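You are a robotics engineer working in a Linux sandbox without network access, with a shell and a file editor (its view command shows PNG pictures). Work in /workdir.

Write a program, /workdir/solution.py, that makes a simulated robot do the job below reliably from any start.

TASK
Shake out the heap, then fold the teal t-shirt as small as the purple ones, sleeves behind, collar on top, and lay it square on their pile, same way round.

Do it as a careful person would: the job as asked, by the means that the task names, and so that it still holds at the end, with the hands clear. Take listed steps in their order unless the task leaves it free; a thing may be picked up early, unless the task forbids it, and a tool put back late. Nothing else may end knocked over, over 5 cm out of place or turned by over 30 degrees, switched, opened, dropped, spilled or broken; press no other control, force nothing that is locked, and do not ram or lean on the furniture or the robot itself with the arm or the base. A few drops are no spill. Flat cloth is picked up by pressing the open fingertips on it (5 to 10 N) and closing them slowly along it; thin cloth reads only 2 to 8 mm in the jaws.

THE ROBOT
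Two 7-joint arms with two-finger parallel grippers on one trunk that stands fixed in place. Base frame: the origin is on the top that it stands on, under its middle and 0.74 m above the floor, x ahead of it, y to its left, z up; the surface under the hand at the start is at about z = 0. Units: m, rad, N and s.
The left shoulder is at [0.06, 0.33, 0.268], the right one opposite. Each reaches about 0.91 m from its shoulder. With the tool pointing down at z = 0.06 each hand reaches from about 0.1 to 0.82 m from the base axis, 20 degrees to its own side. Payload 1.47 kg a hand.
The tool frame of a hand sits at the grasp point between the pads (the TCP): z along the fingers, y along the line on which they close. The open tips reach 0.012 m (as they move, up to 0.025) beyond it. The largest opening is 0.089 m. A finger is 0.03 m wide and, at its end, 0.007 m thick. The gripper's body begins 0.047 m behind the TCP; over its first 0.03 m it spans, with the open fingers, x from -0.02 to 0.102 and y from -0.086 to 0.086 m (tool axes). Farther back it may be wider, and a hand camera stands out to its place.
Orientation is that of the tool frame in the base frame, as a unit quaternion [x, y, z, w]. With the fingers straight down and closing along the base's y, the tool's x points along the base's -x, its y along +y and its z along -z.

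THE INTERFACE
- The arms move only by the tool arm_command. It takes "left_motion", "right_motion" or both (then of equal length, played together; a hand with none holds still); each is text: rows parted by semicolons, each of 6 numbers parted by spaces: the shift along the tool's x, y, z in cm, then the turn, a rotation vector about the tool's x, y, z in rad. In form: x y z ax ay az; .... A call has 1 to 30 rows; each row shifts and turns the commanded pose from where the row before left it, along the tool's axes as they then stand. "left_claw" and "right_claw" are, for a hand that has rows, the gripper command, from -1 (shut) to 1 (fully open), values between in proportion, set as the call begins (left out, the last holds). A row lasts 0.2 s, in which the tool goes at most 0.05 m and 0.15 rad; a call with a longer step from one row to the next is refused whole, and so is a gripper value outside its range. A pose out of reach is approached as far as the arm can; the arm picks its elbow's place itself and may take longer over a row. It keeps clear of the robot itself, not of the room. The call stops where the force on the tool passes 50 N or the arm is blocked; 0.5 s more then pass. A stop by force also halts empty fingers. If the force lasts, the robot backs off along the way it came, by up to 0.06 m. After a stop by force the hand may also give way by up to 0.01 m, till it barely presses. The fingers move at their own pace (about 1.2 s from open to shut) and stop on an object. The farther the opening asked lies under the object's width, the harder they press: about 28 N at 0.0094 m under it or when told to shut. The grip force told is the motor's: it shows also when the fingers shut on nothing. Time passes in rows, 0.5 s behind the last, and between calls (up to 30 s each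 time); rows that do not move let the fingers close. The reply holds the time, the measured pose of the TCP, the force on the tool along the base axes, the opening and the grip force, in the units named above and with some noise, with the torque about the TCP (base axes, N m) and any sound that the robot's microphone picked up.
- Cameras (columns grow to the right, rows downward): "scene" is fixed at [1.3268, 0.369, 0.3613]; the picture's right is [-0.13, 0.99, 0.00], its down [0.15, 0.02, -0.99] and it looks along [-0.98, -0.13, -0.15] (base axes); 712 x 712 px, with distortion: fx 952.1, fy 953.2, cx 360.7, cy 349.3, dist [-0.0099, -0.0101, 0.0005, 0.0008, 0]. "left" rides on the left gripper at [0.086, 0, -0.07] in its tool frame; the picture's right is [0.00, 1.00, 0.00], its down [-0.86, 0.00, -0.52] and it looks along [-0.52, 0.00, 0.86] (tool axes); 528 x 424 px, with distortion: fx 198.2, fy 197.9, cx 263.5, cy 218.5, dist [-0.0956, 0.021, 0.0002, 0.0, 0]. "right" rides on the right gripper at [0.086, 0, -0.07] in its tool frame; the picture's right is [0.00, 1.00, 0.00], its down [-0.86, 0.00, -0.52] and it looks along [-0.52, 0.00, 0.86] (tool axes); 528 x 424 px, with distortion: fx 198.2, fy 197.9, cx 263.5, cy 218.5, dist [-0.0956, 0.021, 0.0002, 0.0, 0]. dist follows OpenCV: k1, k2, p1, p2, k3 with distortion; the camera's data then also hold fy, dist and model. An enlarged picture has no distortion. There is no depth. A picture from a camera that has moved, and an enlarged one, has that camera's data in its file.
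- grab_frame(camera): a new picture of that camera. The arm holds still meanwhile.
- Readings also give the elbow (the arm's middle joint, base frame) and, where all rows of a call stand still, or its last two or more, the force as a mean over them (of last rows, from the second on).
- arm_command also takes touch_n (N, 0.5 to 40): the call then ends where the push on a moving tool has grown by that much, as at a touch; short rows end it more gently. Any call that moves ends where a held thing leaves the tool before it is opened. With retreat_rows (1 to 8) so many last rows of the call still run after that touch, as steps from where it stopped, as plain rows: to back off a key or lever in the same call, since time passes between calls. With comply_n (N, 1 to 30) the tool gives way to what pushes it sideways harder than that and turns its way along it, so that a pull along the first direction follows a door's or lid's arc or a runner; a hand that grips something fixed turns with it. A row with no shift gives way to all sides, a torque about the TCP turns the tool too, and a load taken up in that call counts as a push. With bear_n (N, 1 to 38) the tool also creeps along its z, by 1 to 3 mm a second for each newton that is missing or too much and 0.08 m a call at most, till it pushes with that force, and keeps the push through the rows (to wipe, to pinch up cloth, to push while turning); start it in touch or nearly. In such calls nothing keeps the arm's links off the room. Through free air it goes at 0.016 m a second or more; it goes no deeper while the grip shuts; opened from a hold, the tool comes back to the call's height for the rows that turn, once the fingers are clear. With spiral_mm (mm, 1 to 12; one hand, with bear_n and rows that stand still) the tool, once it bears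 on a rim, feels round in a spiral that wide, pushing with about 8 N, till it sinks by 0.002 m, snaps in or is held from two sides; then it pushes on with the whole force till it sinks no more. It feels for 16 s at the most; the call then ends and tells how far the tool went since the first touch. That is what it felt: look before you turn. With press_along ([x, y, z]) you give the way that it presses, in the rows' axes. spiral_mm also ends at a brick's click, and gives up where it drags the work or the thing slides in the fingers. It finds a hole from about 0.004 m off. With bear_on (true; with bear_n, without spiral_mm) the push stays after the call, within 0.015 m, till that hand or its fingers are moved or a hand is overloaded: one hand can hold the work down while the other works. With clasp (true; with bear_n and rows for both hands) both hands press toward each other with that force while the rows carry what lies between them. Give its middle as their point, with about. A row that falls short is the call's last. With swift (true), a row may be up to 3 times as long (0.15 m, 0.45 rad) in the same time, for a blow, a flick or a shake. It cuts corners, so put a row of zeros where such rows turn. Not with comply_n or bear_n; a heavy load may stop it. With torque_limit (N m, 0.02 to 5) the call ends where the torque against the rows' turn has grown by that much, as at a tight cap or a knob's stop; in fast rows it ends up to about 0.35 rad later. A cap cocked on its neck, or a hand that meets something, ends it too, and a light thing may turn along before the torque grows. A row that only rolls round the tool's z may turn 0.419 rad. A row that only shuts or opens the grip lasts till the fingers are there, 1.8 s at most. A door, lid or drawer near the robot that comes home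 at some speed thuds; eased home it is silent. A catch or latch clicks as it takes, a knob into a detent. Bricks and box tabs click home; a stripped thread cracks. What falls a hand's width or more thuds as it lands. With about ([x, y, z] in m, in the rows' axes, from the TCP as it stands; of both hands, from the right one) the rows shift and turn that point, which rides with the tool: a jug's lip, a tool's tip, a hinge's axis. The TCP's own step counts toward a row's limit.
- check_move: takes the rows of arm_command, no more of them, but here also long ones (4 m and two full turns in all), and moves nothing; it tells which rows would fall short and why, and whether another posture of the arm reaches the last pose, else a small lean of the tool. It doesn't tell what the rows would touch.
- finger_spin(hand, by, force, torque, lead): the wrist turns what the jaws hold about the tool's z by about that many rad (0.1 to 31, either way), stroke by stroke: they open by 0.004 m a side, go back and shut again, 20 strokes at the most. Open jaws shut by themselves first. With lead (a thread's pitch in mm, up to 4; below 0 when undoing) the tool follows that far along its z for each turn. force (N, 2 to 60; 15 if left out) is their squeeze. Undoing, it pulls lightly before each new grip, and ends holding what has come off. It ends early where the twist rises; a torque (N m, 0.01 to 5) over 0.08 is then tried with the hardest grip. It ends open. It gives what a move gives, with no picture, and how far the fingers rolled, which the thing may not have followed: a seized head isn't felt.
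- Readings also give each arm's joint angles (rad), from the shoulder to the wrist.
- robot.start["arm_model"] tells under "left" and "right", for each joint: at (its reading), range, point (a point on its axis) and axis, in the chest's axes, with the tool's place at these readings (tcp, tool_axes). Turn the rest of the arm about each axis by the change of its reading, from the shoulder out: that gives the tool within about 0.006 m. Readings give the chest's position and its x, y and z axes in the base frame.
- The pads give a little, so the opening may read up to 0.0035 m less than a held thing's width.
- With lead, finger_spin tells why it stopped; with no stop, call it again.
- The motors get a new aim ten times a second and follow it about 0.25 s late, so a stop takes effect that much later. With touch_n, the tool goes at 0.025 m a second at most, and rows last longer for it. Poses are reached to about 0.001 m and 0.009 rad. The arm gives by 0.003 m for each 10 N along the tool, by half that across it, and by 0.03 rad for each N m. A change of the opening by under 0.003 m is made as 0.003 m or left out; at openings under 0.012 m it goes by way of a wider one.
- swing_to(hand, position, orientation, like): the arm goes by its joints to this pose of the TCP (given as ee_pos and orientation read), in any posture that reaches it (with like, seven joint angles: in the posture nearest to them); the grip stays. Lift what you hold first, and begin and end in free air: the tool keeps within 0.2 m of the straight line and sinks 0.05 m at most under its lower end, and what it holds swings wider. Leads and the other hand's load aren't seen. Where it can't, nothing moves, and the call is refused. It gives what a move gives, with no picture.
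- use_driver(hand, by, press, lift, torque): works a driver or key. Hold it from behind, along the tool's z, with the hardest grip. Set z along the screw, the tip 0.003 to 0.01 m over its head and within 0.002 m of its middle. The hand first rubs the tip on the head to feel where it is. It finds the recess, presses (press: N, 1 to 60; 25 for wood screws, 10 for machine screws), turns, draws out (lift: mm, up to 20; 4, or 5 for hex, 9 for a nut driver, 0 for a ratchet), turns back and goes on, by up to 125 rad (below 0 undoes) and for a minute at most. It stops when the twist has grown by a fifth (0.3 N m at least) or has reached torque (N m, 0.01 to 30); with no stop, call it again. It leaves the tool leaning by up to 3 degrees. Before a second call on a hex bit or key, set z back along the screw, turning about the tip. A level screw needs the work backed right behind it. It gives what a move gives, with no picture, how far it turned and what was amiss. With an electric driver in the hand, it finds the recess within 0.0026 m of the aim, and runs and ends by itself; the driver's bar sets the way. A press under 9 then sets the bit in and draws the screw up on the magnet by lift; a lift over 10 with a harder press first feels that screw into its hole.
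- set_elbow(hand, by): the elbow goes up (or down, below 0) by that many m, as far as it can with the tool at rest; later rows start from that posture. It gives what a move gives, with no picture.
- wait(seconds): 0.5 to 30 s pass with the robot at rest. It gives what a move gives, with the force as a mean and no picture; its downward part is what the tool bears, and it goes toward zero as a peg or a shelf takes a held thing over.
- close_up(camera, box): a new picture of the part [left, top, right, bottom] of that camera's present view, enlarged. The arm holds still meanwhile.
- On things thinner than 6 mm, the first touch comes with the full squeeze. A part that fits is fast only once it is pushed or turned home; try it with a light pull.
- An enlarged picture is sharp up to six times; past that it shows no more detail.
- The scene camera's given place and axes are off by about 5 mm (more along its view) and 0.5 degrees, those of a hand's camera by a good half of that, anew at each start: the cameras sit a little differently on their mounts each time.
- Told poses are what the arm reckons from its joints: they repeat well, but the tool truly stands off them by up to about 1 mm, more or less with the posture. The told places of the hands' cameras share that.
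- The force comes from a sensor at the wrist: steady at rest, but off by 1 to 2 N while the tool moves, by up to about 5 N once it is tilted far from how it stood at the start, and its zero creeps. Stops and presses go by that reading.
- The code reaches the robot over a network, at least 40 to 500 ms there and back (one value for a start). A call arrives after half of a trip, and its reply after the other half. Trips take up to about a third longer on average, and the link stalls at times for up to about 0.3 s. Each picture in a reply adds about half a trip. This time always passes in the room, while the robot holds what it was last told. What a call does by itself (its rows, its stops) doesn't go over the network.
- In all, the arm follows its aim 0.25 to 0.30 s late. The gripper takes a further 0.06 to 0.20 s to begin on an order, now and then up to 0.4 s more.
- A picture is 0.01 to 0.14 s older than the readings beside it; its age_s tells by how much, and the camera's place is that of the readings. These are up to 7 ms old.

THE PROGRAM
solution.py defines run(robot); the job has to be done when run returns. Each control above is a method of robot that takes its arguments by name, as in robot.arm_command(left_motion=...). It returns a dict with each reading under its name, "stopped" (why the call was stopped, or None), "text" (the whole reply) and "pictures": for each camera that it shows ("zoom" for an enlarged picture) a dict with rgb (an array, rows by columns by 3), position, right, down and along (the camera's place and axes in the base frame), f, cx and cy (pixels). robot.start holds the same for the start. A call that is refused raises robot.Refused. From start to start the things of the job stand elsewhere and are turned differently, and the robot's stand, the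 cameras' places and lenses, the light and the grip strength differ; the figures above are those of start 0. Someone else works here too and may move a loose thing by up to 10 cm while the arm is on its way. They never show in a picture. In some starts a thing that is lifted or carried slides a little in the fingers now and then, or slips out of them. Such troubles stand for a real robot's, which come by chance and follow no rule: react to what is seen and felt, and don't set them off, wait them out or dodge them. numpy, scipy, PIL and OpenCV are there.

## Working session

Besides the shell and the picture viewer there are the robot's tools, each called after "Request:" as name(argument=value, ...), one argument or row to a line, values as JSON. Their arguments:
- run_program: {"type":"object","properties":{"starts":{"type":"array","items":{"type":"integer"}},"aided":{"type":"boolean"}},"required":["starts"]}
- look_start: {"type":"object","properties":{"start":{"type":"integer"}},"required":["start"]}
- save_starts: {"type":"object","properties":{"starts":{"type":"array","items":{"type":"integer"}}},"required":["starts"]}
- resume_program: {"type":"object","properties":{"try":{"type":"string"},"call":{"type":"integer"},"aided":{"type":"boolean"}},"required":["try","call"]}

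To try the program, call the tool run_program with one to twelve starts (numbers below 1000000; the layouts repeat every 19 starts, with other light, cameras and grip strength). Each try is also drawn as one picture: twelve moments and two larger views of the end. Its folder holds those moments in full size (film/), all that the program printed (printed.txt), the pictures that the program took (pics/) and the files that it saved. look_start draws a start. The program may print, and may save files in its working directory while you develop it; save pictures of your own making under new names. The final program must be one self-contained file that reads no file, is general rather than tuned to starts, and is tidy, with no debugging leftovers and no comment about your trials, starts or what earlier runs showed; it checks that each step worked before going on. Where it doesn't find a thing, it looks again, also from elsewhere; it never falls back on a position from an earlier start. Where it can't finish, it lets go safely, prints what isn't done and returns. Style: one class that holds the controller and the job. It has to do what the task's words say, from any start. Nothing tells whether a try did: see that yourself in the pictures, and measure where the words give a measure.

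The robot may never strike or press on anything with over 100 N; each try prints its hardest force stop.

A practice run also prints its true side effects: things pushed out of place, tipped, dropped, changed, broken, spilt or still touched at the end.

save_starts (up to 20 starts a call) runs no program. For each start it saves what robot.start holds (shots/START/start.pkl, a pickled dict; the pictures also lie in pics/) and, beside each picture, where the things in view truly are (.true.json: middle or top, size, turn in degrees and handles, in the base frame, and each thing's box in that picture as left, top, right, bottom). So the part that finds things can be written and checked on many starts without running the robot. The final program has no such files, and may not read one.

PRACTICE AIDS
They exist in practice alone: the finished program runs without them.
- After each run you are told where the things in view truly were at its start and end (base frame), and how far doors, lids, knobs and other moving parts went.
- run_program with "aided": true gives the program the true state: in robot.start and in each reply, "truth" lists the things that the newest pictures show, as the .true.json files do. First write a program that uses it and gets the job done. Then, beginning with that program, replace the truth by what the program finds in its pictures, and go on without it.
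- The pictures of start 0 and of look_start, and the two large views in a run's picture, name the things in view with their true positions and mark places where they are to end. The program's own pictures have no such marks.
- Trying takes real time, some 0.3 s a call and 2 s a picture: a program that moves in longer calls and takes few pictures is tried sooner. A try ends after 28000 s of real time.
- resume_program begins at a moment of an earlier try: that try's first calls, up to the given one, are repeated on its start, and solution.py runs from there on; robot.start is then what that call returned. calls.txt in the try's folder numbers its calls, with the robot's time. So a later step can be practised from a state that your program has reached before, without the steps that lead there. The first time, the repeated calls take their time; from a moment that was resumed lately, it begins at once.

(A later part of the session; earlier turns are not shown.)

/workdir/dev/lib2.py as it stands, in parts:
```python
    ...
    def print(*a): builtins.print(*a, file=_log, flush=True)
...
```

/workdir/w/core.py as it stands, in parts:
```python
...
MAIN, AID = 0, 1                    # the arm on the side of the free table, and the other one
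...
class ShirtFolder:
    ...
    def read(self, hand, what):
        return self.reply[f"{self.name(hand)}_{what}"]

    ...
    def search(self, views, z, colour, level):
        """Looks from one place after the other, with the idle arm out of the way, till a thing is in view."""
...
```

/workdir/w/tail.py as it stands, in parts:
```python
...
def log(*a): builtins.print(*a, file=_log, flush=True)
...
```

```bash
cd /workdir; w/lg.sh 025 | cut -c1-900; python3 - <<'P'
import re,glob,numpy as np
for dd in sorted(glob.glob('runs/025_start*'),key=lambda s:int(s.split('start')[1])):
    L=open(dd+'/log.txt').read().split('\n')
    for i,l in enumerate(L):
        if l.startswith('> fold_in_half'):
            th=float(re.search(r'th=(\S+)',l)[1]); ax=np.exp(1j*np.radians(th))
            p=re.findall(r'\((-?[\d.]+),(-?[\d.]+),0.033',L[i+1]); a,m=[complex(float(x),float(y)) for x,y in p]
            print(dd[-7:],th,'MAIN-AID in strip frame',np.round((m-a)/ax,3))
P
```

```text
=== 025_start0: t=364.0/2946 elbow -0.13 | v01#3 | v02#6 DRAG | v03#19 SPREAD | v04#37 c(-156 0.94) SPREAD FOLD_FIRST_SIDE | v05#55 o(-95 0.76) o(-95 0.76) !the shirt does not lie open RECOVER | v06#64 c(-65 0.94) DRAG | v07#77 SPREAD | v08#95 c(-151 0.95) SPREAD FOLD_FIRST_SIDE | v09#113 S(-60 0.95 -48 1.00 flat) p0.004 SPREAD | v10#137 S(-57 0.98 -42 1.00 flat) n-0.099 n-0.072 FOLD_SECOND_SIDE n-0.099 n-0.072 | v11#148 | v12#159 o(-50 0.97) FOLD_IN_HALF LAY_ON_PILE | v13#176 | v14#180 | v15#197 
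   = flaws [[-0.01  -0.002  0.032  0.018] [-0.012  0.049] [0.014 0.013 0.022 0.017] (-0.004,0.017)]
 | v16#198
=== 025_start1: t=399.3/3206 elbow -0.11 | v01#3 | v02#6 DRAG !the fingers did not catch the cloth RECOVER | v03#30 DRAG | v04#43 SPREAD | v05#61 c(-24 0.82) DRAG | v06#74 SPREAD | v07#92 c(68 0.86) DRAG | v08#105 SPREAD | v09#123 c(-148 0.95) SPREAD FOLD_FIRST_SIDE | v10#141 S(-62 0.98 -49 1.00 flat) p0.005 SPREAD | v11#160 S(-60 0.98 -49 1.00 flat) n-0.084 n-0.073 FOLD_SECOND_SIDE n-0.084 n-0.073 | v12#171 | v13#182 o(-54 0.92) FOLD_IN_HALF LAY_ON_PILE | v14#199 | v15#203 | v16#220 
   = flaws [[-0.009 -0.012  0.008 -0.009] [-0.022 -0.001] [0.012 0.017 0.011 0.011] (-0.004,0.017)]
 | v17#221
=== 025_start2: t=511.8/3601 elbow -0.10 | v01#3 | v02#6 DRAG | v03#19 SPREAD | v04#37 c(-10 0.91) SPREAD | v05#56 c(-156 0.95) SPREAD FOLD_FIRST_SIDE | v06#74 o(-84 0.76) o(-86 0.73) !the shirt does not lie open RECOVER | v07#83 c(-60 0.94) DRAG | v08#96 SPREAD | v09#114 c(-152 0.95) SPREAD FOLD_FIRST_SIDE | v10#132 o(-61 0.87) S(-62 0.98 -61 0.87 ROLL) p0.004 SPREAD | v11#151 S(-84 0.95 -74 1.00 flat) n-0.059 n-0.131 SPREAD | v12#169 S(-88 0.93 -75 1.00 flat) n-0.041 n-0.117 SPREAD | v13#188 S(-60 0.98 -46 1.00 flat) n-0.066 n-0.066 FOLD_SECOND_SIDE n-0.066 n-0.066 | v14#199 | v15#210 o(-54 0.89) FOLD_IN_HALF LAY_ON_PILE | v16#232 | v17#236 | v18#253 
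   = flaws [[ 0.006 -0.013  0.004 -0.008] [-0.007 -0.004] [0.019 0.024 0.013 0.013] (0.005,-0.005)]
 | v19#254
=== 025_start3: t=649.1/4095 elbow -0.11 | v01#3 | v02#6 DRAG | v03#19 SPREAD | v04#37 c(-10 0.93) SPREAD | v05#56 c(-157 0.95) SPREAD FOLD_FIRST_SIDE | v06#74 o(-63 0.85) o(-63 0.85) !the shirt does not lie open RECOVER | v07#83 c(-53 0.91) DRAG | v08#96 SPREAD | v09#114 c(-153 0.95) SPREAD FOLD_FIRST_SIDE | v10#132 o(-67 0.87) S(-61 0.98 -67 0.87 ROLL) p0.004 SPREAD | v11#151 S(-87 0.98 -82 1.00 flat) n-0.071 n-0.161 SPREAD | v12#169 o(-90 0.81) o(-90 0.81) !the shirt does not lie open RECOVER | v13#178 c(-80 0.93) SPREAD FOLD_FIRST_SIDE | v14#202 S(-55 1.00 -63 1.00 ROLL) p0.000 SPREAD | v15#221 S(-82 0.93 -82 1.00 flat) n-0.044 n-0.148 SPREAD | v16#240 S(-56 0.98 -44 1.00 flat) n-0.074 n-0.069 FOLD_SECOND_SIDE n-0.074 n-0.069 | v17#251 | v18#262 o(-52 0.85) FOLD_IN_HALF LAY_ON_PILE | v19#279 | v20#283 | v21#300 
   = flaws [[-0.003 -0.003  0.029  0.002] [-0.006  0.031] [0.016 0.025 0.02  0.015] (-0.005,0.002)]
 | v22#301
=== 025_start4: t=341.9/2843 elbow -0.10 | v01#3 | v02#6 DRAG | v03#19 SPREAD | v04#37 c(-6 0.93) SPREAD | v05#55 c(-148 0.95) SPREAD FOLD_FIRST_SIDE | v06#73 S(-64 0.95 -53 1.00 flat) p0.004 SPREAD | v07#97 S(-57 0.98 -44 1.00 flat) n-0.087 n-0.070 FOLD_SECOND_SIDE n-0.087 n-0.070 | v08#108 | v09#119 o(-53 0.72) FOLD_IN_HALF LAY_ON_PILE | v10#141 | v11#145 | v12#162 
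   = flaws [[-0.014 -0.002  0.015  0.017] [-0.016  0.033] [0.015 0.015 0.013 0.015] (0.000,0.007)]
 | v13#163
=== 025_start5: t=715.8/4349 elbow -0.11 | v01#3 | v02#6 DRAG | v03#19 SPREAD | v04#37 c(-13 0.93) SPREAD | v05#56 c(-151 0.93) SPREAD FOLD_FIRST_SIDE | v06#74 S(-63 0.98 -53 1.00 flat) p0.004 SPREAD | v07#93 S(-59 1.00 -47 1.00 flat) n-0.078 n-0.065 FOLD_SECOND_SIDE n-0.078 n-0.065 | v08#104 | v09#115 o(-54 0.96) FOLD_IN_HALF LAY_ON_PILE | v10#132 | v11#136 | v12#153 
   = flaws [[-0.003 -0.008  0.024 -0.001] [-0.011  0.024] [0.013 0.016 0.019 0.011] (-0.007,0.004)]
 | v13#154 | v14#158 TAKE_OFF_PILE | v15#161 | v16#176 DRAG | v17#189 DRAG | v18#202 SPREAD | v19#220 c(-93 0.95) SPREAD FOLD_FIRST_SIDE | v20#238 o(-71 0.87) S(-64 0.88 -71 0.87 ROLL) p0.000 SPREAD | v21#257 S(-80 0.95 -79 1.00 flat) n-0.047 n-0.140 SPREAD | v22#276 S(-60 1.00 -49 1.00 flat) n-0.072 n-0.070 FOLD_SECOND_SIDE n-0.072 n-0.070 | v23#287 | v24#298 o(-56 0.88) FOLD_IN_HALF LAY_ON_PILE | v25#315 | v26#319 | v27#336 
   = flaws [[-0.007 -0.008  0.018  0.004] [-0.015  0.022] [0.013 0.02  0.022 0.016] (0.000,0.011)]
 | v28#337
=== 025_start12: t=836.3/4893 elbow -0.13 | v01#3 | v02#6 DRAG | v03#19 SPREAD | v04#37 c(-155 0.95) SPREAD FOLD_FIRST_SIDE | v05#55 o(-84 0.81) o(-84 0.81) !the shirt does not lie open RECOVER | v06#64 c(-60 0.94) DRAG | v07#77 SPREAD | v08#95 c(-151 0.94) SPREAD FOLD_FIRST_SIDE | v09#113 o(-70 0.87) S(-63 0.98 -70 0.87 ROLL) p0.004 SPREAD | v10#132 S(-83 0.95 -86 1.00 flat) n-0.061 n-0.101 SPREAD | v11#155 o(-84 0.83) o(-84 0.83) !the shirt does not lie open RECOVER | v12#164 c(-79 0.93) DRAG | v13#177 SPREAD | v14#195 c(-10 0.95) SPREAD | v15#213 c(-152 0.94) SPREAD FOLD_FIRST_SIDE | v16#231 o(-82 0.85) o(-82 0.85) !the shirt does not lie open RECOVER | v17#240 c(-57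 0.94) DRAG | v18#253 SPREAD | v19#271 c(-155 0.95) SPREAD FOLD_FIRST_SIDE | v20#289 o(-71 0.73) S(-60 0.98 -71 0.73 ROLL) p0.004 SPREAD | v21#308 S(-79 0.98 -76 1.00 flat) n-0.062 n-0.146 SPREAD | v22#326 S(-86 0.93 -77 1
   = flaws [[-0.009 -0.007  0.029  0.004] [-0.016  0.033] [0.016 0.018 0.024 0.014] (-0.004,0.008)]
 | v29#406
=== 025_start13: t=558.0/3844 elbow -0.10 | v01#3 | v02#5 | v03#8 DRAG | v04#21 SPREAD !the fingers did not catch the cloth RECOVER | v05#49 DRAG | v06#62 SPREAD !the fingers did not catch the cloth RECOVER | v07#90 DRAG | v08#103 SPREAD | v09#126 c(-4 0.91) SPREAD | v10#144 c(-149 0.94) SPREAD FOLD_FIRST_SIDE | v11#162 S(-63 0.90 -64 1.00 ROLL) p0.004 SPREAD | v12#181 S(-79 0.98 -77 1.00 flat) n-0.080 n-0.165 SPREAD | v13#204 S(-77 0.90 -70 1.00 flat) n-0.077 n-0.140 SPREAD | v14#223 S(-53 0.98 -44 1.00 flat) n-0.100 n-0.082 FOLD_SECOND_SIDE n-0.100 n-0.082 | v15#235 | v16#246 o(-49 0.71) FOLD_IN_HALF LAY_ON_PILE | v17#263 | v18#267 | v19#284 
   = flaws [[-0.006 -0.002  0.047  0.016] [-0.007  0.062] [0.014 0.017 0.028 0.019] (-0.009,0.013)]
 | v20#285
=== 025_start14: t=369.9/3046 elbow -0.10 | v01#3 | v02#6 DRAG | v03#19 SPREAD | v04#42 c(-148 0.94) SPREAD FOLD_FIRST_SIDE | v05#60 S(-64 0.98 -52 1.00 flat) p0.004 SPREAD | v06#79 S(-57 0.98 -45 1.00 flat) n-0.102 n-0.079 SPREAD | v07#102 S(-78 0.98 -68 1.00 flat) n-0.083 n-0.127 SPREAD | v08#126 S(-59 0.98 -50 1.00 flat) n-0.094 n-0.082 FOLD_SECOND_SIDE n-0.094 n-0.082 | v09#137 | v10#158 o(-51 0.85) FOLD_IN_HALF LAY_ON_PILE | v11#175 | v12#179 | v13#196 
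   = flaws [[-0.008  0.012  0.019  0.016] [0.003 0.035] [0.011 0.025 0.024 0.013] (-0.024,0.010)]
 | v14#197
=== 025_start15: t=362.7/2972 elbow -0.08 | v01#3 | v02#6 DRAG | v03#19 DRAG | v04#32 SPREAD | v05#50 c(-10 0.91) SPREAD | v06#69 c(-142 0.94) SPREAD FOLD_FIRST_SIDE | v07#87 S(-61 0.98 -61 1.00 ROLL) p0.000 SPREAD | v08#111 S(-84 0.98 -76 1.00 flat) n-0.070 n-0.141 SPREAD | v09#130 S(-58 0.98 -49 1.00 flat) n-0.080 n-0.092 FOLD_SECOND_SIDE n-0.080 n-0.092 | v10#141 | v11#152 o(-52 0.88) FOLD_IN_HALF LAY_ON_PILE | v12#169 | v13#173 | v14#190 
   = flaws [[-0.006 -0.007  0.027  0.004] [-0.013  0.03 ] [0.017 0.014 0.017 0.013] (-0.006,0.020)]
 | v15#191
=== 025_start16: t=339.2/2890 elbow -0.11 | v01#3 | v02#5 | v03#8 DRAG | v04#21 SPREAD | v05#44 c(-9 0.90) SPREAD | v06#63 c(-137 0.92) SPREAD FOLD_FIRST_SIDE | v07#81 S(-59 0.98 -50 1.00 flat) p0.005 SPREAD | v08#100 S(-57 0.95 -43 1.00 flat) n-0.100 n-0.068 FOLD_SECOND_SIDE n-0.100 n-0.068 | v09#111 | v10#122 o(-49 0.84) FOLD_IN_HALF LAY_ON_PILE | v11#139 | v12#143 | v13#160 
   = flaws [[-0.008 -0.007  0.018  0.005] [-0.015  0.023] [0.013 0.018 0.013 0.012] (-0.005,0.007)]
 | v14#161
=== 025_start18: t=491.1/3480 elbow -0.13 | v01#3 | v02#6 DRAG | v03#19 SPREAD | v04#37 c(-156 0.94) SPREAD FOLD_FIRST_SIDE | v05#56 o(-65 0.83) o(-65 0.85) !the shirt does not lie open RECOVER | v06#65 c(-56 0.93) DRAG | v07#78 SPREAD | v08#96 c(-149 0.94) SPREAD FOLD_FIRST_SIDE | v09#119 S(-65 0.88 -53 1.00 flat) p0.004 SPREAD | v10#138 S(-56 0.98 -43 1.00 flat) n-0.108 n-0.079 SPREAD | v11#161 S(-78 0.95 -70 1.00 flat) n-0.087 n-0.128 SPREAD | v12#185 S(-56 0.95 -44 1.00 flat) n-0.101 n-0.080 FOLD_SECOND_SIDE n-0.101 n-0.080 | v13#196 | v14#207 o(-48 0.78) FOLD_IN_HALF LAY_ON_PILE | v15#225 | v16#229 | v17#246 
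   = flaws [[-0.009 -0.006  0.047  0.014] [-0.015  0.061] [0.012 0.018 0.024 0.017] (-0.001,0.030)]
 | v18#247
_start0 -50.0 MAIN-AID in strip frame (0.003+0.14j)
_start1 -54.0 MAIN-AID in strip frame (0.013+0.14j)
_start2 -54.0 MAIN-AID in strip frame (0.001+0.139j)
_start3 -52.0 MAIN-AID in strip frame (0.009+0.14j)
_start4 -53.0 MAIN-AID in strip frame (0.009+0.14j)
_start5 -54.0 MAIN-AID in strip frame (0.011+0.14j)
_start5 -56.0 MAIN-AID in strip frame (0.01+0.139j)
start12 -56.0 MAIN-AID in strip frame (0.007+0.14j)
start13 -49.0 MAIN-AID in strip frame (0.006+0.139j)
start14 -51.0 MAIN-AID in strip frame (0.022+0.139j)
start15 -52.0 MAIN-AID in strip frame (0.005+0.14j)
start16 -49.0 MAIN-AID in strip frame (0.007+0.141j)
start18 -48.0 MAIN-AID in strip frame (0.022+0.14j)
```

```bash
cd /workdir; awk '/> fold_in_half/{f=1} f' runs/025_start16/log.txt | cut -c1-210; grep -n "" runs/025_start16/calls.txt | sed -n '118,135p' | cut -c1-150
```

```text
> fold_in_half [plan Fit(O=(0.130,0.650) th=-49 n=0 off=1.000 sc=0.842)] 
> pinch [{1:[(0.343,0.300,0.033 y41 l12@41) (-0.659,0.752)] 0:[(0.454,0.387,0.033 y41 l8@-139) (-0.659,0.752)]} 0.044 0.500] 
  #123 t=262.1/2129 swi l p=[0.464 0.396 0.133] F=[-0.4  0.4 -0.5] w=0.0889 e=[0.12 0.34 0.56] q=[-0.2  0.  -0.   2.3  0.1  1.   0.5]
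  #124 t=264.1/2131 swi r p=[0.328 0.286 0.132] F=[0.5 0.5 1. ] w=0.0248 e=[ 0.15 -0.13  0.47] q=[ 1.1  0.6  0.1  1.5 -0.2  0.9  0.6]
  #125 t=265.7/2134 arm l p=[0.454 0.386 0.034] F=[-0.8  0.5 -0.1] w=0.0436 e=[0.17 0.35 0.54] q=[-0.2  0.2  0.   2.4  0.1  0.6  0.4]
  #125 t=265.7/2134 arm r p=[0.344 0.302 0.035] F=[1.  0.4 1.2] w=0.0439 e=[ 0.17 -0.1   0.42] q=[ 1.1  0.9  0.1  1.4 -0.2  0.7  0.6]
  #126 t=267.2/2145 arm r p=[0.344 0.302 0.03 ] F=[ 0.7 -0.9  4.2] w=0.0439 e=[ 0.17 -0.1   0.42] q=[ 1.1  0.9  0.1  1.4 -0.2  0.7  0.6]
  #127 t=269.0/2164 arm r p=[0.329 0.319 0.031] F=[ 0.4 -0.2  6.7] w=0.0025 e=[ 0.16 -0.09  0.41] q=[ 1.2  0.9  0.1  1.3 -0.2  0.7  0.6]
  #128 t=270.5/2182 arm l p=[0.456 0.386 0.028] F=[-1.9 -0.4  7.6] w=0.0439 e=[0.18 0.35 0.54] q=[-0.2  0.2  0.   2.4  0.1  0.6  0.5]
  #129 t=272.3/2205 arm l p=[0.442 0.403 0.029] F=[-1.1 -0.9  9.7] w=0.0036 e=[0.17 0.35 0.55] q=[-0.2  0.2 -0.   2.4  0.1  0.6  0.4]
  #130 t=275.8/2241 arm l p=[0.632 0.185 0.106] F=[-0.5  0.4 -0.6] w=0.0032 e=[0.26 0.3  0.48] q=[0.1 0.6 0.1 1.6 0.1 1.1 0.9]
  #130 t=275.8/2241 arm r p=[0.52  0.102 0.106] F=[0.9 0.4 0.5] w=0.0022 e=[ 0.21 -0.21  0.49] q=[ 0.7  0.5  0.1  1.7 -0.1  0.7  0.1]
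  #131 t=280.2/2295 arm l p=[0.385 0.466 0.046] F=[-0.1 -0.1  1. ] w=0.0032 e=[0.16 0.36 0.54] q=[-0.2  0.2 -0.1  2.4  0.   0.9  0.3]
  #131 t=280.2/2295 arm r p=[0.273 0.381 0.043] F=[0.8 0.3 2. ] w=0.0022 e=[ 0.17 -0.09  0.4 ] q=[ 1.1  1.   0.2  1.3 -0.2  0.5  0.6]
  #132 t=281.9/2319 arm l p=[0.385 0.466 0.046] F=[-0.7  0.   0.2] w=0.0252 e=[0.16 0.36 0.55] q=[-0.2  0.2 -0.1  2.4  0.   0.9  0.3]
  #132 t=281.9/2319 arm r p=[0.273 0.381 0.043] F=[0.5 0.4 1.2] w=0.0252 e=[ 0.17 -0.09  0.4 ] q=[ 1.1  1.   0.2  1.3 -0.2  0.5  0.6]
  #133 t=283.0/2333 arm l p=[0.365 0.489 0.05 ] F=[-0.4 -0.1  0. ] w=0.0252 e=[0.15 0.37 0.55] q=[-0.3  0.2 -0.2  2.4  0.   0.9  0.3]
  #133 t=283.0/2333 arm r p=[0.252 0.404 0.046] F=[0.6 0.1 0.7] w=0.0252 e=[ 0.16 -0.08  0.39] q=[ 1.2  1.   0.2  1.3 -0.2  0.5  0.7]
  #134 t=284.4/2347 arm l p=[0.381 0.496 0.135] F=[-0.4  0.  -0.2] w=0.0252 e=[0.12 0.36 0.56] q=[-0.3  0.  -0.2  2.3 -0.   1.2  0.3]
  #134 t=284.4/2347 arm r p=[0.25  0.383 0.131] F=[0.6 0.2 1.4] w=0.0252 e=[ 0.15 -0.11  0.45] q=[ 1.1  0.8  0.2  1.4 -0.2  0.5  0.7]
  #135 t=287.4/2354 swi r p=[ 0.4   -0.099  0.349] F=[0.4 0.3 0.8] w=0.0252 e=[ 0.04 -0.33  0.56] q=[ 0.4 -0.2  0.2  1.9  0.   1.4 -0. ]
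> lay_on_pile [(0.659,-0.752)] 
  #136 t=289.1/2356 swi l p=[0.249 0.751 0.351] F=[-0.6  0.2 -0.2] w=0.0252 e=[0.07 0.37 0.56] q=[-0.6 -0.1 -0.5  1.8 -0.   1.4 -0. ]
  #137 t=290.7/2358 swi r p=[ 0.302 -0.043  0.34 ] F=[0.7 0.4 0.7] w=0.0252 e=[-0.02 -0.39  0.55] q=[ 0.7 -0.5  0.1  2.3  0.1  1.2 -0.1]
  #138 t=292.8/2360 arm r p=[ 0.302 -0.043  0.34 ] F=[0.5 0.6 0.6] w=0.0889 e=[-0.02 -0.39  0.55] q=[ 0.7 -0.5  0.1  2.3  0.1  1.2 -0.1]
  #139 PIC v_11 right {'own_corners': [[0.309, 0.428, 0.002], [0.383, 0.469, 0.006], [0.378, 0.379, 0.005], [0.402, 0.389, 0.013]], 'neck': [0.312, 0.431, 0.025], 'top_z': 0.041, 'lies_open': 0.28}
= packet [(0.306,-0.044) (0.986,-0.168) (0.217,0.180) (0.055,-0.006)]
  #140 t=295.6/2364 swi r p=[ 0.4   -0.099  0.35 ] F=[0.9 0.5 0.8] w=0.0889 e=[ 0.04 -0.33  0.56] q=[ 0.4 -0.2  0.2  1.9  0.   1.4 -0. ]
  #141 t=297.3/2366 swi l p=[0.32  0.499 0.45 ] F=[-0.4  0.1 -0.3] w=0.0252 e=[-0.06  0.27  0.53] q=[-0.5 -0.7 -0.   2.  -0.   1.6  0. ]
  #142 t=299.1/2368 arm l p=[0.32 0.5  0.45] F=[-0.3  0.5 -0.6] w=0.0889 e=[-0.06  0.27  0.53] q=[-0.5 -0.7 -0.   2.  -0.   1.6  0. ]
  #143 PIC v_12 left {'own_corners': [[0.309, 0.428, 0.002], [0.383, 0.469, 0.006], [0.378, 0.379, 0.005], [0.402, 0.389, 0.013]], 'neck': [0.312, 0.431, 0.025], 'top_z': 0.041, 'lies_open': 0.28}
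= packet [(0.375,0.374) (0.519,-0.855) (0.220,0.212) (0.038,-0.001)]
> pinch [{1:[(0.368,0.249,0.033 y31 l12@31) (-0.519,0.855)] 0:[(0.487,0.324,0.033 y31 l8@-149) (-0.519,0.855)]} 0.044 0.500] 
  #144 t=301.6/2372 swi l p=[0.499 0.331 0.133] F=[-0.2 -0.3 -0.6] w=0.0889 e=[0.14 0.33 0.55] q=[-0.1  0.1  0.   2.2  0.1  1.   0.5]
  #145 t=304.3/2376 swi r p=[0.351 0.238 0.133] F=[0.7 0.2 0.9] w=0.0889 e=[ 0.15 -0.15  0.49] q=[ 1.1  0.5  0.   1.6 -0.2  0.8  0.7]
  #146 t=306.1/2388 arm l p=[0.486 0.324 0.034] F=[-1.   0.3  3.1] w=0.0443 e=[0.19 0.34 0.53] q=[-0.1  0.3  0.1  2.3  0.1  0.7  0.5]
  #146 t=306.1/2388 arm r p=[0.368 0.249 0.035] F=[0.3 0.4 2.3] w=0.0443 e=[ 0.17 -0.12  0.45] q=[ 1.1  0.8 -0.   1.6 -0.2  0.6  0.7]
  #147 t=307.6/2410 arm r p=[0.368 0.249 0.033] F=[0.4 0.1 5. ] w=0.0443 e=[ 0.17 -0.12  0.45] q=[ 1.1  0.8 -0.   1.6 -0.2  0.6  0.7]
  #148 t=309.4/2440 arm r p=[0.359 0.267 0.034] F=[ 2.  -1.9  7.6] w=0.0068 e=[ 0.16 -0.11  0.44] q=[ 1.1  0.8 -0.   1.5 -0.2  0.7  0.7]
  #149 t=310.9/2472 arm l p=[0.487 0.324 0.033] F=[-1.9  0.2  5.6] w=0.0446 e=[0.19 0.34 0.53] q=[-0.1  0.3  0.   2.3  0.1  0.7  0.5]
  #150 t=312.8/2519 arm l p=[0.477 0.342 0.034] F=[-0.5 -1.9  7.7] w=0.0050 e=[0.18 0.34 0.54] q=[-0.1  0.3  0.   2.3  0.1  0.7  0.4]
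  #151 t=318.2/2653 arm l p=[0.333 0.025 0.337] F=[-0.3  0.4 -0.8] w=0.0043 e=[0.03 0.3  0.56] q=[ 0.  -0.2  0.6  1.9  0.3  1.5  2. ]
  #151 t=318.2/2653 arm r p=[ 0.312 -0.112  0.337] F=[1.1 0.2 0.3] w=0.0061 e=[-0.   -0.42  0.54] q=[ 0.8 -0.5 -0.2  2.2  0.1  1.4 -0.8]
  #152 t=320.9/2719 arm l p=[0.214 0.043 0.26 ] F=[-0.4  0.  -0.3] w=0.0043 e=[-0.05  0.32  0.54] q=[ 0.1 -0.5  0.6  2.3  0.5  1.5  1.9]
  #152 t=320.9/2719 arm r p=[ 0.194 -0.095  0.26 ] F=[1.1 0.  0.5] w=0.0061 e=[-0.04 -0.46  0.51] q=[ 0.9 -0.8 -0.1  2.6  0.3  1.3 -0.7]
  #153 t=324.1/2818 arm l p=[0.414 0.008 0.091] F=[-0.9  0.4  0.1] w=0.0043 e=[0.24 0.29 0.5 ] q=[0.1 0.5 0.6 1.9 0.  1.1 2. ]
  #153 t=324.1/2818 arm r p=[ 0.392 -0.129  0.091] F=[0.9 0.2 0.6] w=0.0058 e=[ 0.14 -0.28  0.55] q=[ 0.8  0.2 -0.5  2.3  0.5  1.  -1.4]
  #154 t=326.3/2855 arm l p=[0.414 0.008 0.09 ] F=[-0.4  0.2 -0.2] w=0.0252 e=[0.24 0.29 0.5 ] q=[0.1 0.5 0.6 1.9 0.  1.1 2. ]
  #154 t=326.3/2855 arm r p=[ 0.392 -0.129  0.091] F=[0.9 0.2 0.7] w=0.0248 e=[ 0.14 -0.28  0.55] q=[ 0.8  0.2 -0.5  2.3  0.5  1.  -1.4]
  #155 t=327.4/2866 arm l p=[0.438 0.004 0.095] F=[-0.5  0.2  0. ] w=0.0252 e=[0.25 0.28 0.49] q=[0.1 0.6 0.6 1.8 0.  1.2 2. ]
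  #155 t=327.4/2866 arm r p=[ 0.417 -0.134  0.095] F=[0.9 0.2 0.6] w=0.0248 e=[ 0.15 -0.27  0.55] q=[ 0.8  0.2 -0.5  2.2  0.5  1.1 -1.4]
  #156 t=328.6/2877 arm l p=[0.459 0.008 0.18 ] F=[-0.4  0.  -1. ] w=0.0252 e=[0.24 0.29 0.5 ] q=[0.1 0.5 0.6 1.6 0.  1.4 2. ]
  #156 t=328.6/2877 arm r p=[ 0.435 -0.147  0.18 ] F=[1.1 0.  0. ] w=0.0248 e=[ 0.13 -0.3   0.56] q=[ 0.7  0.1 -0.5  2.1  0.4  1.3 -1.3]
  #157 t=332.0/2880 swi l p=[0.25 0.75 0.35] F=[-0.3  0.4 -0.3] w=0.0252 e=[0.07 0.36 0.56] q=[-0.8 -0.1 -0.3  1.8 -0.   1.4 -0. ]
  #158 t=334.5/2883 swi r p=[ 0.302 -0.044  0.34 ] F=[1.  0.1 0.6] w=0.0248 e=[-0.02 -0.39  0.55] q=[ 0.7 -0.5  0.1  2.3  0.1  1.2 -0.1]
  #159 t=336.5/2884 arm r p=[ 0.303 -0.043  0.34 ] F=[ 1.  -0.1  0.7] w=0.0889 e=[-0.02 -0.39  0.55] q=[ 0.7 -0.5  0.1  2.3  0.1  1.2 -0.1]
  #160 PIC v_13 right {'own_corners': [[0.192, -0.084, 0.056], [0.227, 0.075, 0.053], [0.262, -0.025, 0.063], [0.274, -0.027, 0.08]], 'neck': [0.202, -0.046, 0.054], 'top_z': 0.086, 'lies_open': 0.31}
= packet [(0.303,-0.037) (0.986,-0.164) (0.217,0.215) (0.051,-0.006)]
= flaws [[-0.008 -0.007  0.018  0.005] [-0.015  0.023] [0.013 0.018 0.013 0.012] (-0.005,0.007)]
  #161 PIC v_14 scene {'own_corners': [[0.192, -0.084, 0.056], [0.227, 0.075, 0.053], [0.262, -0.025, 0.063], [0.274, -0.027, 0.08]], 'neck': [0.202, -0.046, 0.054], 'top_z': 0.086, 'lies_open': 0.31}
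  #162 t=339.2/2890 swi r p=[ 0.4   -0.101  0.35 ] F=[0.7 0.2 0.8] w=0.0889 e=[ 0.04 -0.33  0.56] q=[ 0.4 -0.2  0.2  1.9  0.   1.4 -0. ]
118:118 254.2 s arm_command
119:119 255.5 s arm_command
120:120 257.6 s swing_to
121:121 259.7 s arm_command
122:122 260.0 s close_up
123:123 262.1 s swing_to
124:124 264.1 s swing_to
125:125 265.7 s arm_command
126:126 267.2 s arm_command
127:127 269.0 s arm_command
128:128 270.5 s arm_command
129:129 272.3 s arm_command
130:130 275.8 s arm_command
131:131 280.2 s arm_command
132:132 281.9 s arm_command
133:133 283.0 s arm_command
134:134 284.4 s arm_command
135:135 287.4 s swing_to
```

```bash
cd /workdir; cat w/x4.py; cat w/sub.py; cat w/fake.py | head -50; sed -n '99,102p' runs/025_start16/calls.txt; grep -n "= packet" runs/025_start16/log.txt | head -3; cat dev/off.py
```

```text
def main(f):
    f.find_pile()
    plan, top, hem, flat = f.survey()
    plan, strip = f.fold_second_side(plan, top, hem)
    f.fold_in_half(plan, strip)
    f.lay_on_pile(strip.axis)
    f.flaws()
    f.robot.close_up(camera="scene", box=[0, 380, 360, 640])
def sub(fn, a, b):
    fn='/workdir/w/'+fn; s=open(fn).read(); assert s.count(a)==1, (fn, s.count(a), a); open(fn,'w').write(s.replace(a,b))
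def between(fn, a, b, new):
    fn='/workdir/w/'+fn; s=open(fn).read(); i=s.index(a); j=s.index(b,i+1) if b else len(s); open(fn,'w').write(s[:i]+new+s[j:])
# kinematic dry run: python3 w/fake.py START pkl pkl ...   (pictures handed out in order)
import sys, pickle, numpy as np, os
from scipy.spatial.transform import Rotation as Rot
exec(open('/workdir/dev/kin.py').read())
class Refused(Exception): pass
class Out(BaseException): pass
class Fake:
    Refused = Refused
    def __init__(s, start, pics):
        s.start = pickle.load(open('/workdir/shots/%d/start.pkl' % start, 'rb')); s.pics = pics
        s.k = {h: Kin(s.start, h) for h in ('left', 'right')}
        s.st = dict(s.start, stopped=None); s.q = {h: np.array(s.start['arm_model'][h]['at']) for h in s.k}
    def put(s, h):
        tp, tR, pts, _ = s.k[h].fk(s.q[h])
        s.st[h + '_ee_pos'] = list(tp); s.st[h + '_orientation'] = list(Rot.from_matrix(tR).as_quat()); s.st[h + '_joint angles'] = list(s.q[h]); s.st[h + '_elbow'] = list(pts[3])
    def arm_command(s, **a):
        n = 0
        for h in s.k:
            if h + '_motion' not in a: continue
            p, R, _, _ = s.k[h].fk(s.q[h]); ex = 9; worst = 0; dqm = 0
            rows = a[h + '_motion'].split(';'); n = len(rows); assert n <= 30
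            for r in rows:
                v = np.array(r.split(), float); m = 3 if a.get('swift') else 1
                assert np.linalg.norm(v[:3]) <= 5 * m + 1e-3, v
                assert np.linalg.norm(v[3:]) <= 0.15 * m + 1e-4, v
                p = p + R @ v[:3] / 100; R = R @ Rot.from_rotvec(v[3:]).as_matrix()
                q, e = s.k[h].ik(s.q[h], p, R); dqm = max(dqm, abs(q - s.q[h]).max()); s.q[h] = q; worst = max(worst, e)
                pts = s.k[h].fk(q)[2]; ex = min(ex, pts[2][0], pts[3][0])
            s.put(h)
            if h + '_claw' in a: s.st[h + '_width'] = max(0.003, (a[h + '_claw'] + 1) / 2 * 0.089)
            if ex < -0.12 or worst > 0.003 or dqm > 0.6: print('      !!!! [%s rows %d minelbowx %.2f err %.3f dq %.2f]' % (h, n, ex, worst, dqm))
        s.st['time'] += 0.2 * n + 0.65
        return dict(s.st)
    def swing_to(s, hand, position, orientation, like=None):
        q, e = s.k[hand].ik(like, np.array(position), Rot.from_quat(orientation).as_matrix(), 100); s.q[hand] = q; s.put(hand); s.st['time'] += 2
        if e > 0.003: print('      !!!! swing err', e)
        return dict(s.st)
    def close_up(s, camera, box):
        if not s.pics: raise Out()
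        return dict(s.st, pictures={'zoom': pickle.load(open('/workdir/' + s.pics.pop(0), 'rb'))['pic']})
    def grab_frame(s, camera): return dict(s.st, pictures={camera: s.start['pictures'][camera]})
    def wait(s, seconds): return dict(s.st)
if __name__ == '__main__':
    os.makedirs('/tmp/dry', exist_ok=True); os.chdir('/tmp/dry')
    G = {'DRY': True}; exec(open('/workdir/solution.py').read(), G)
    try: G['run'](Fake(int(sys.argv[1]), sys.argv[2:]))
    except Out: print('out of pictures')
99 220.8 s arm_command
100 221.1 s close_up
101 223.6 s swing_to
102 225.3 s arm_command
4:= packet [(0.303,-0.045) (0.982,-0.187) (0.213,0.183) (0.056,-0.006)]
7:= packet [(0.305,-0.045) (0.984,-0.179) (0.217,0.180) (0.056,-0.004)]
217:= packet [(0.306,-0.044) (0.986,-0.168) (0.217,0.180) (0.055,-0.006)]
import pickle, glob, re, sys, types
exec(open('/workdir/w/core.py').read())
np.set_printoptions(precision=3, suppress=True, linewidth=170)
F = ShirtFolder(types.SimpleNamespace(start={}))
def ld(f): return pickle.load(open(f,'rb'))
def teal_truth(d): return [o for o in d['truth'] or [] if 'teal' in o['name']][0]
def after(run, key, nth=1):
    """pictures that come nth after a log line that starts with key"""
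    for d in sorted(glob.glob('/workdir/runs/%s_start*' % run), key=lambda s:int(s.split('start')[1])):
        c=None
        for l in open(d+'/log.txt'):
            if re.match(key,l): c=0
            m=re.search(r'PIC (v_\d+)',l)
            if m and c is not None:
                c+=1
                if c==nth: yield d+'/'+m[1]+'.pkl'; c=None
def nm(f): return f.split('runs/')[1].replace('start','s').replace('.pkl','')
```

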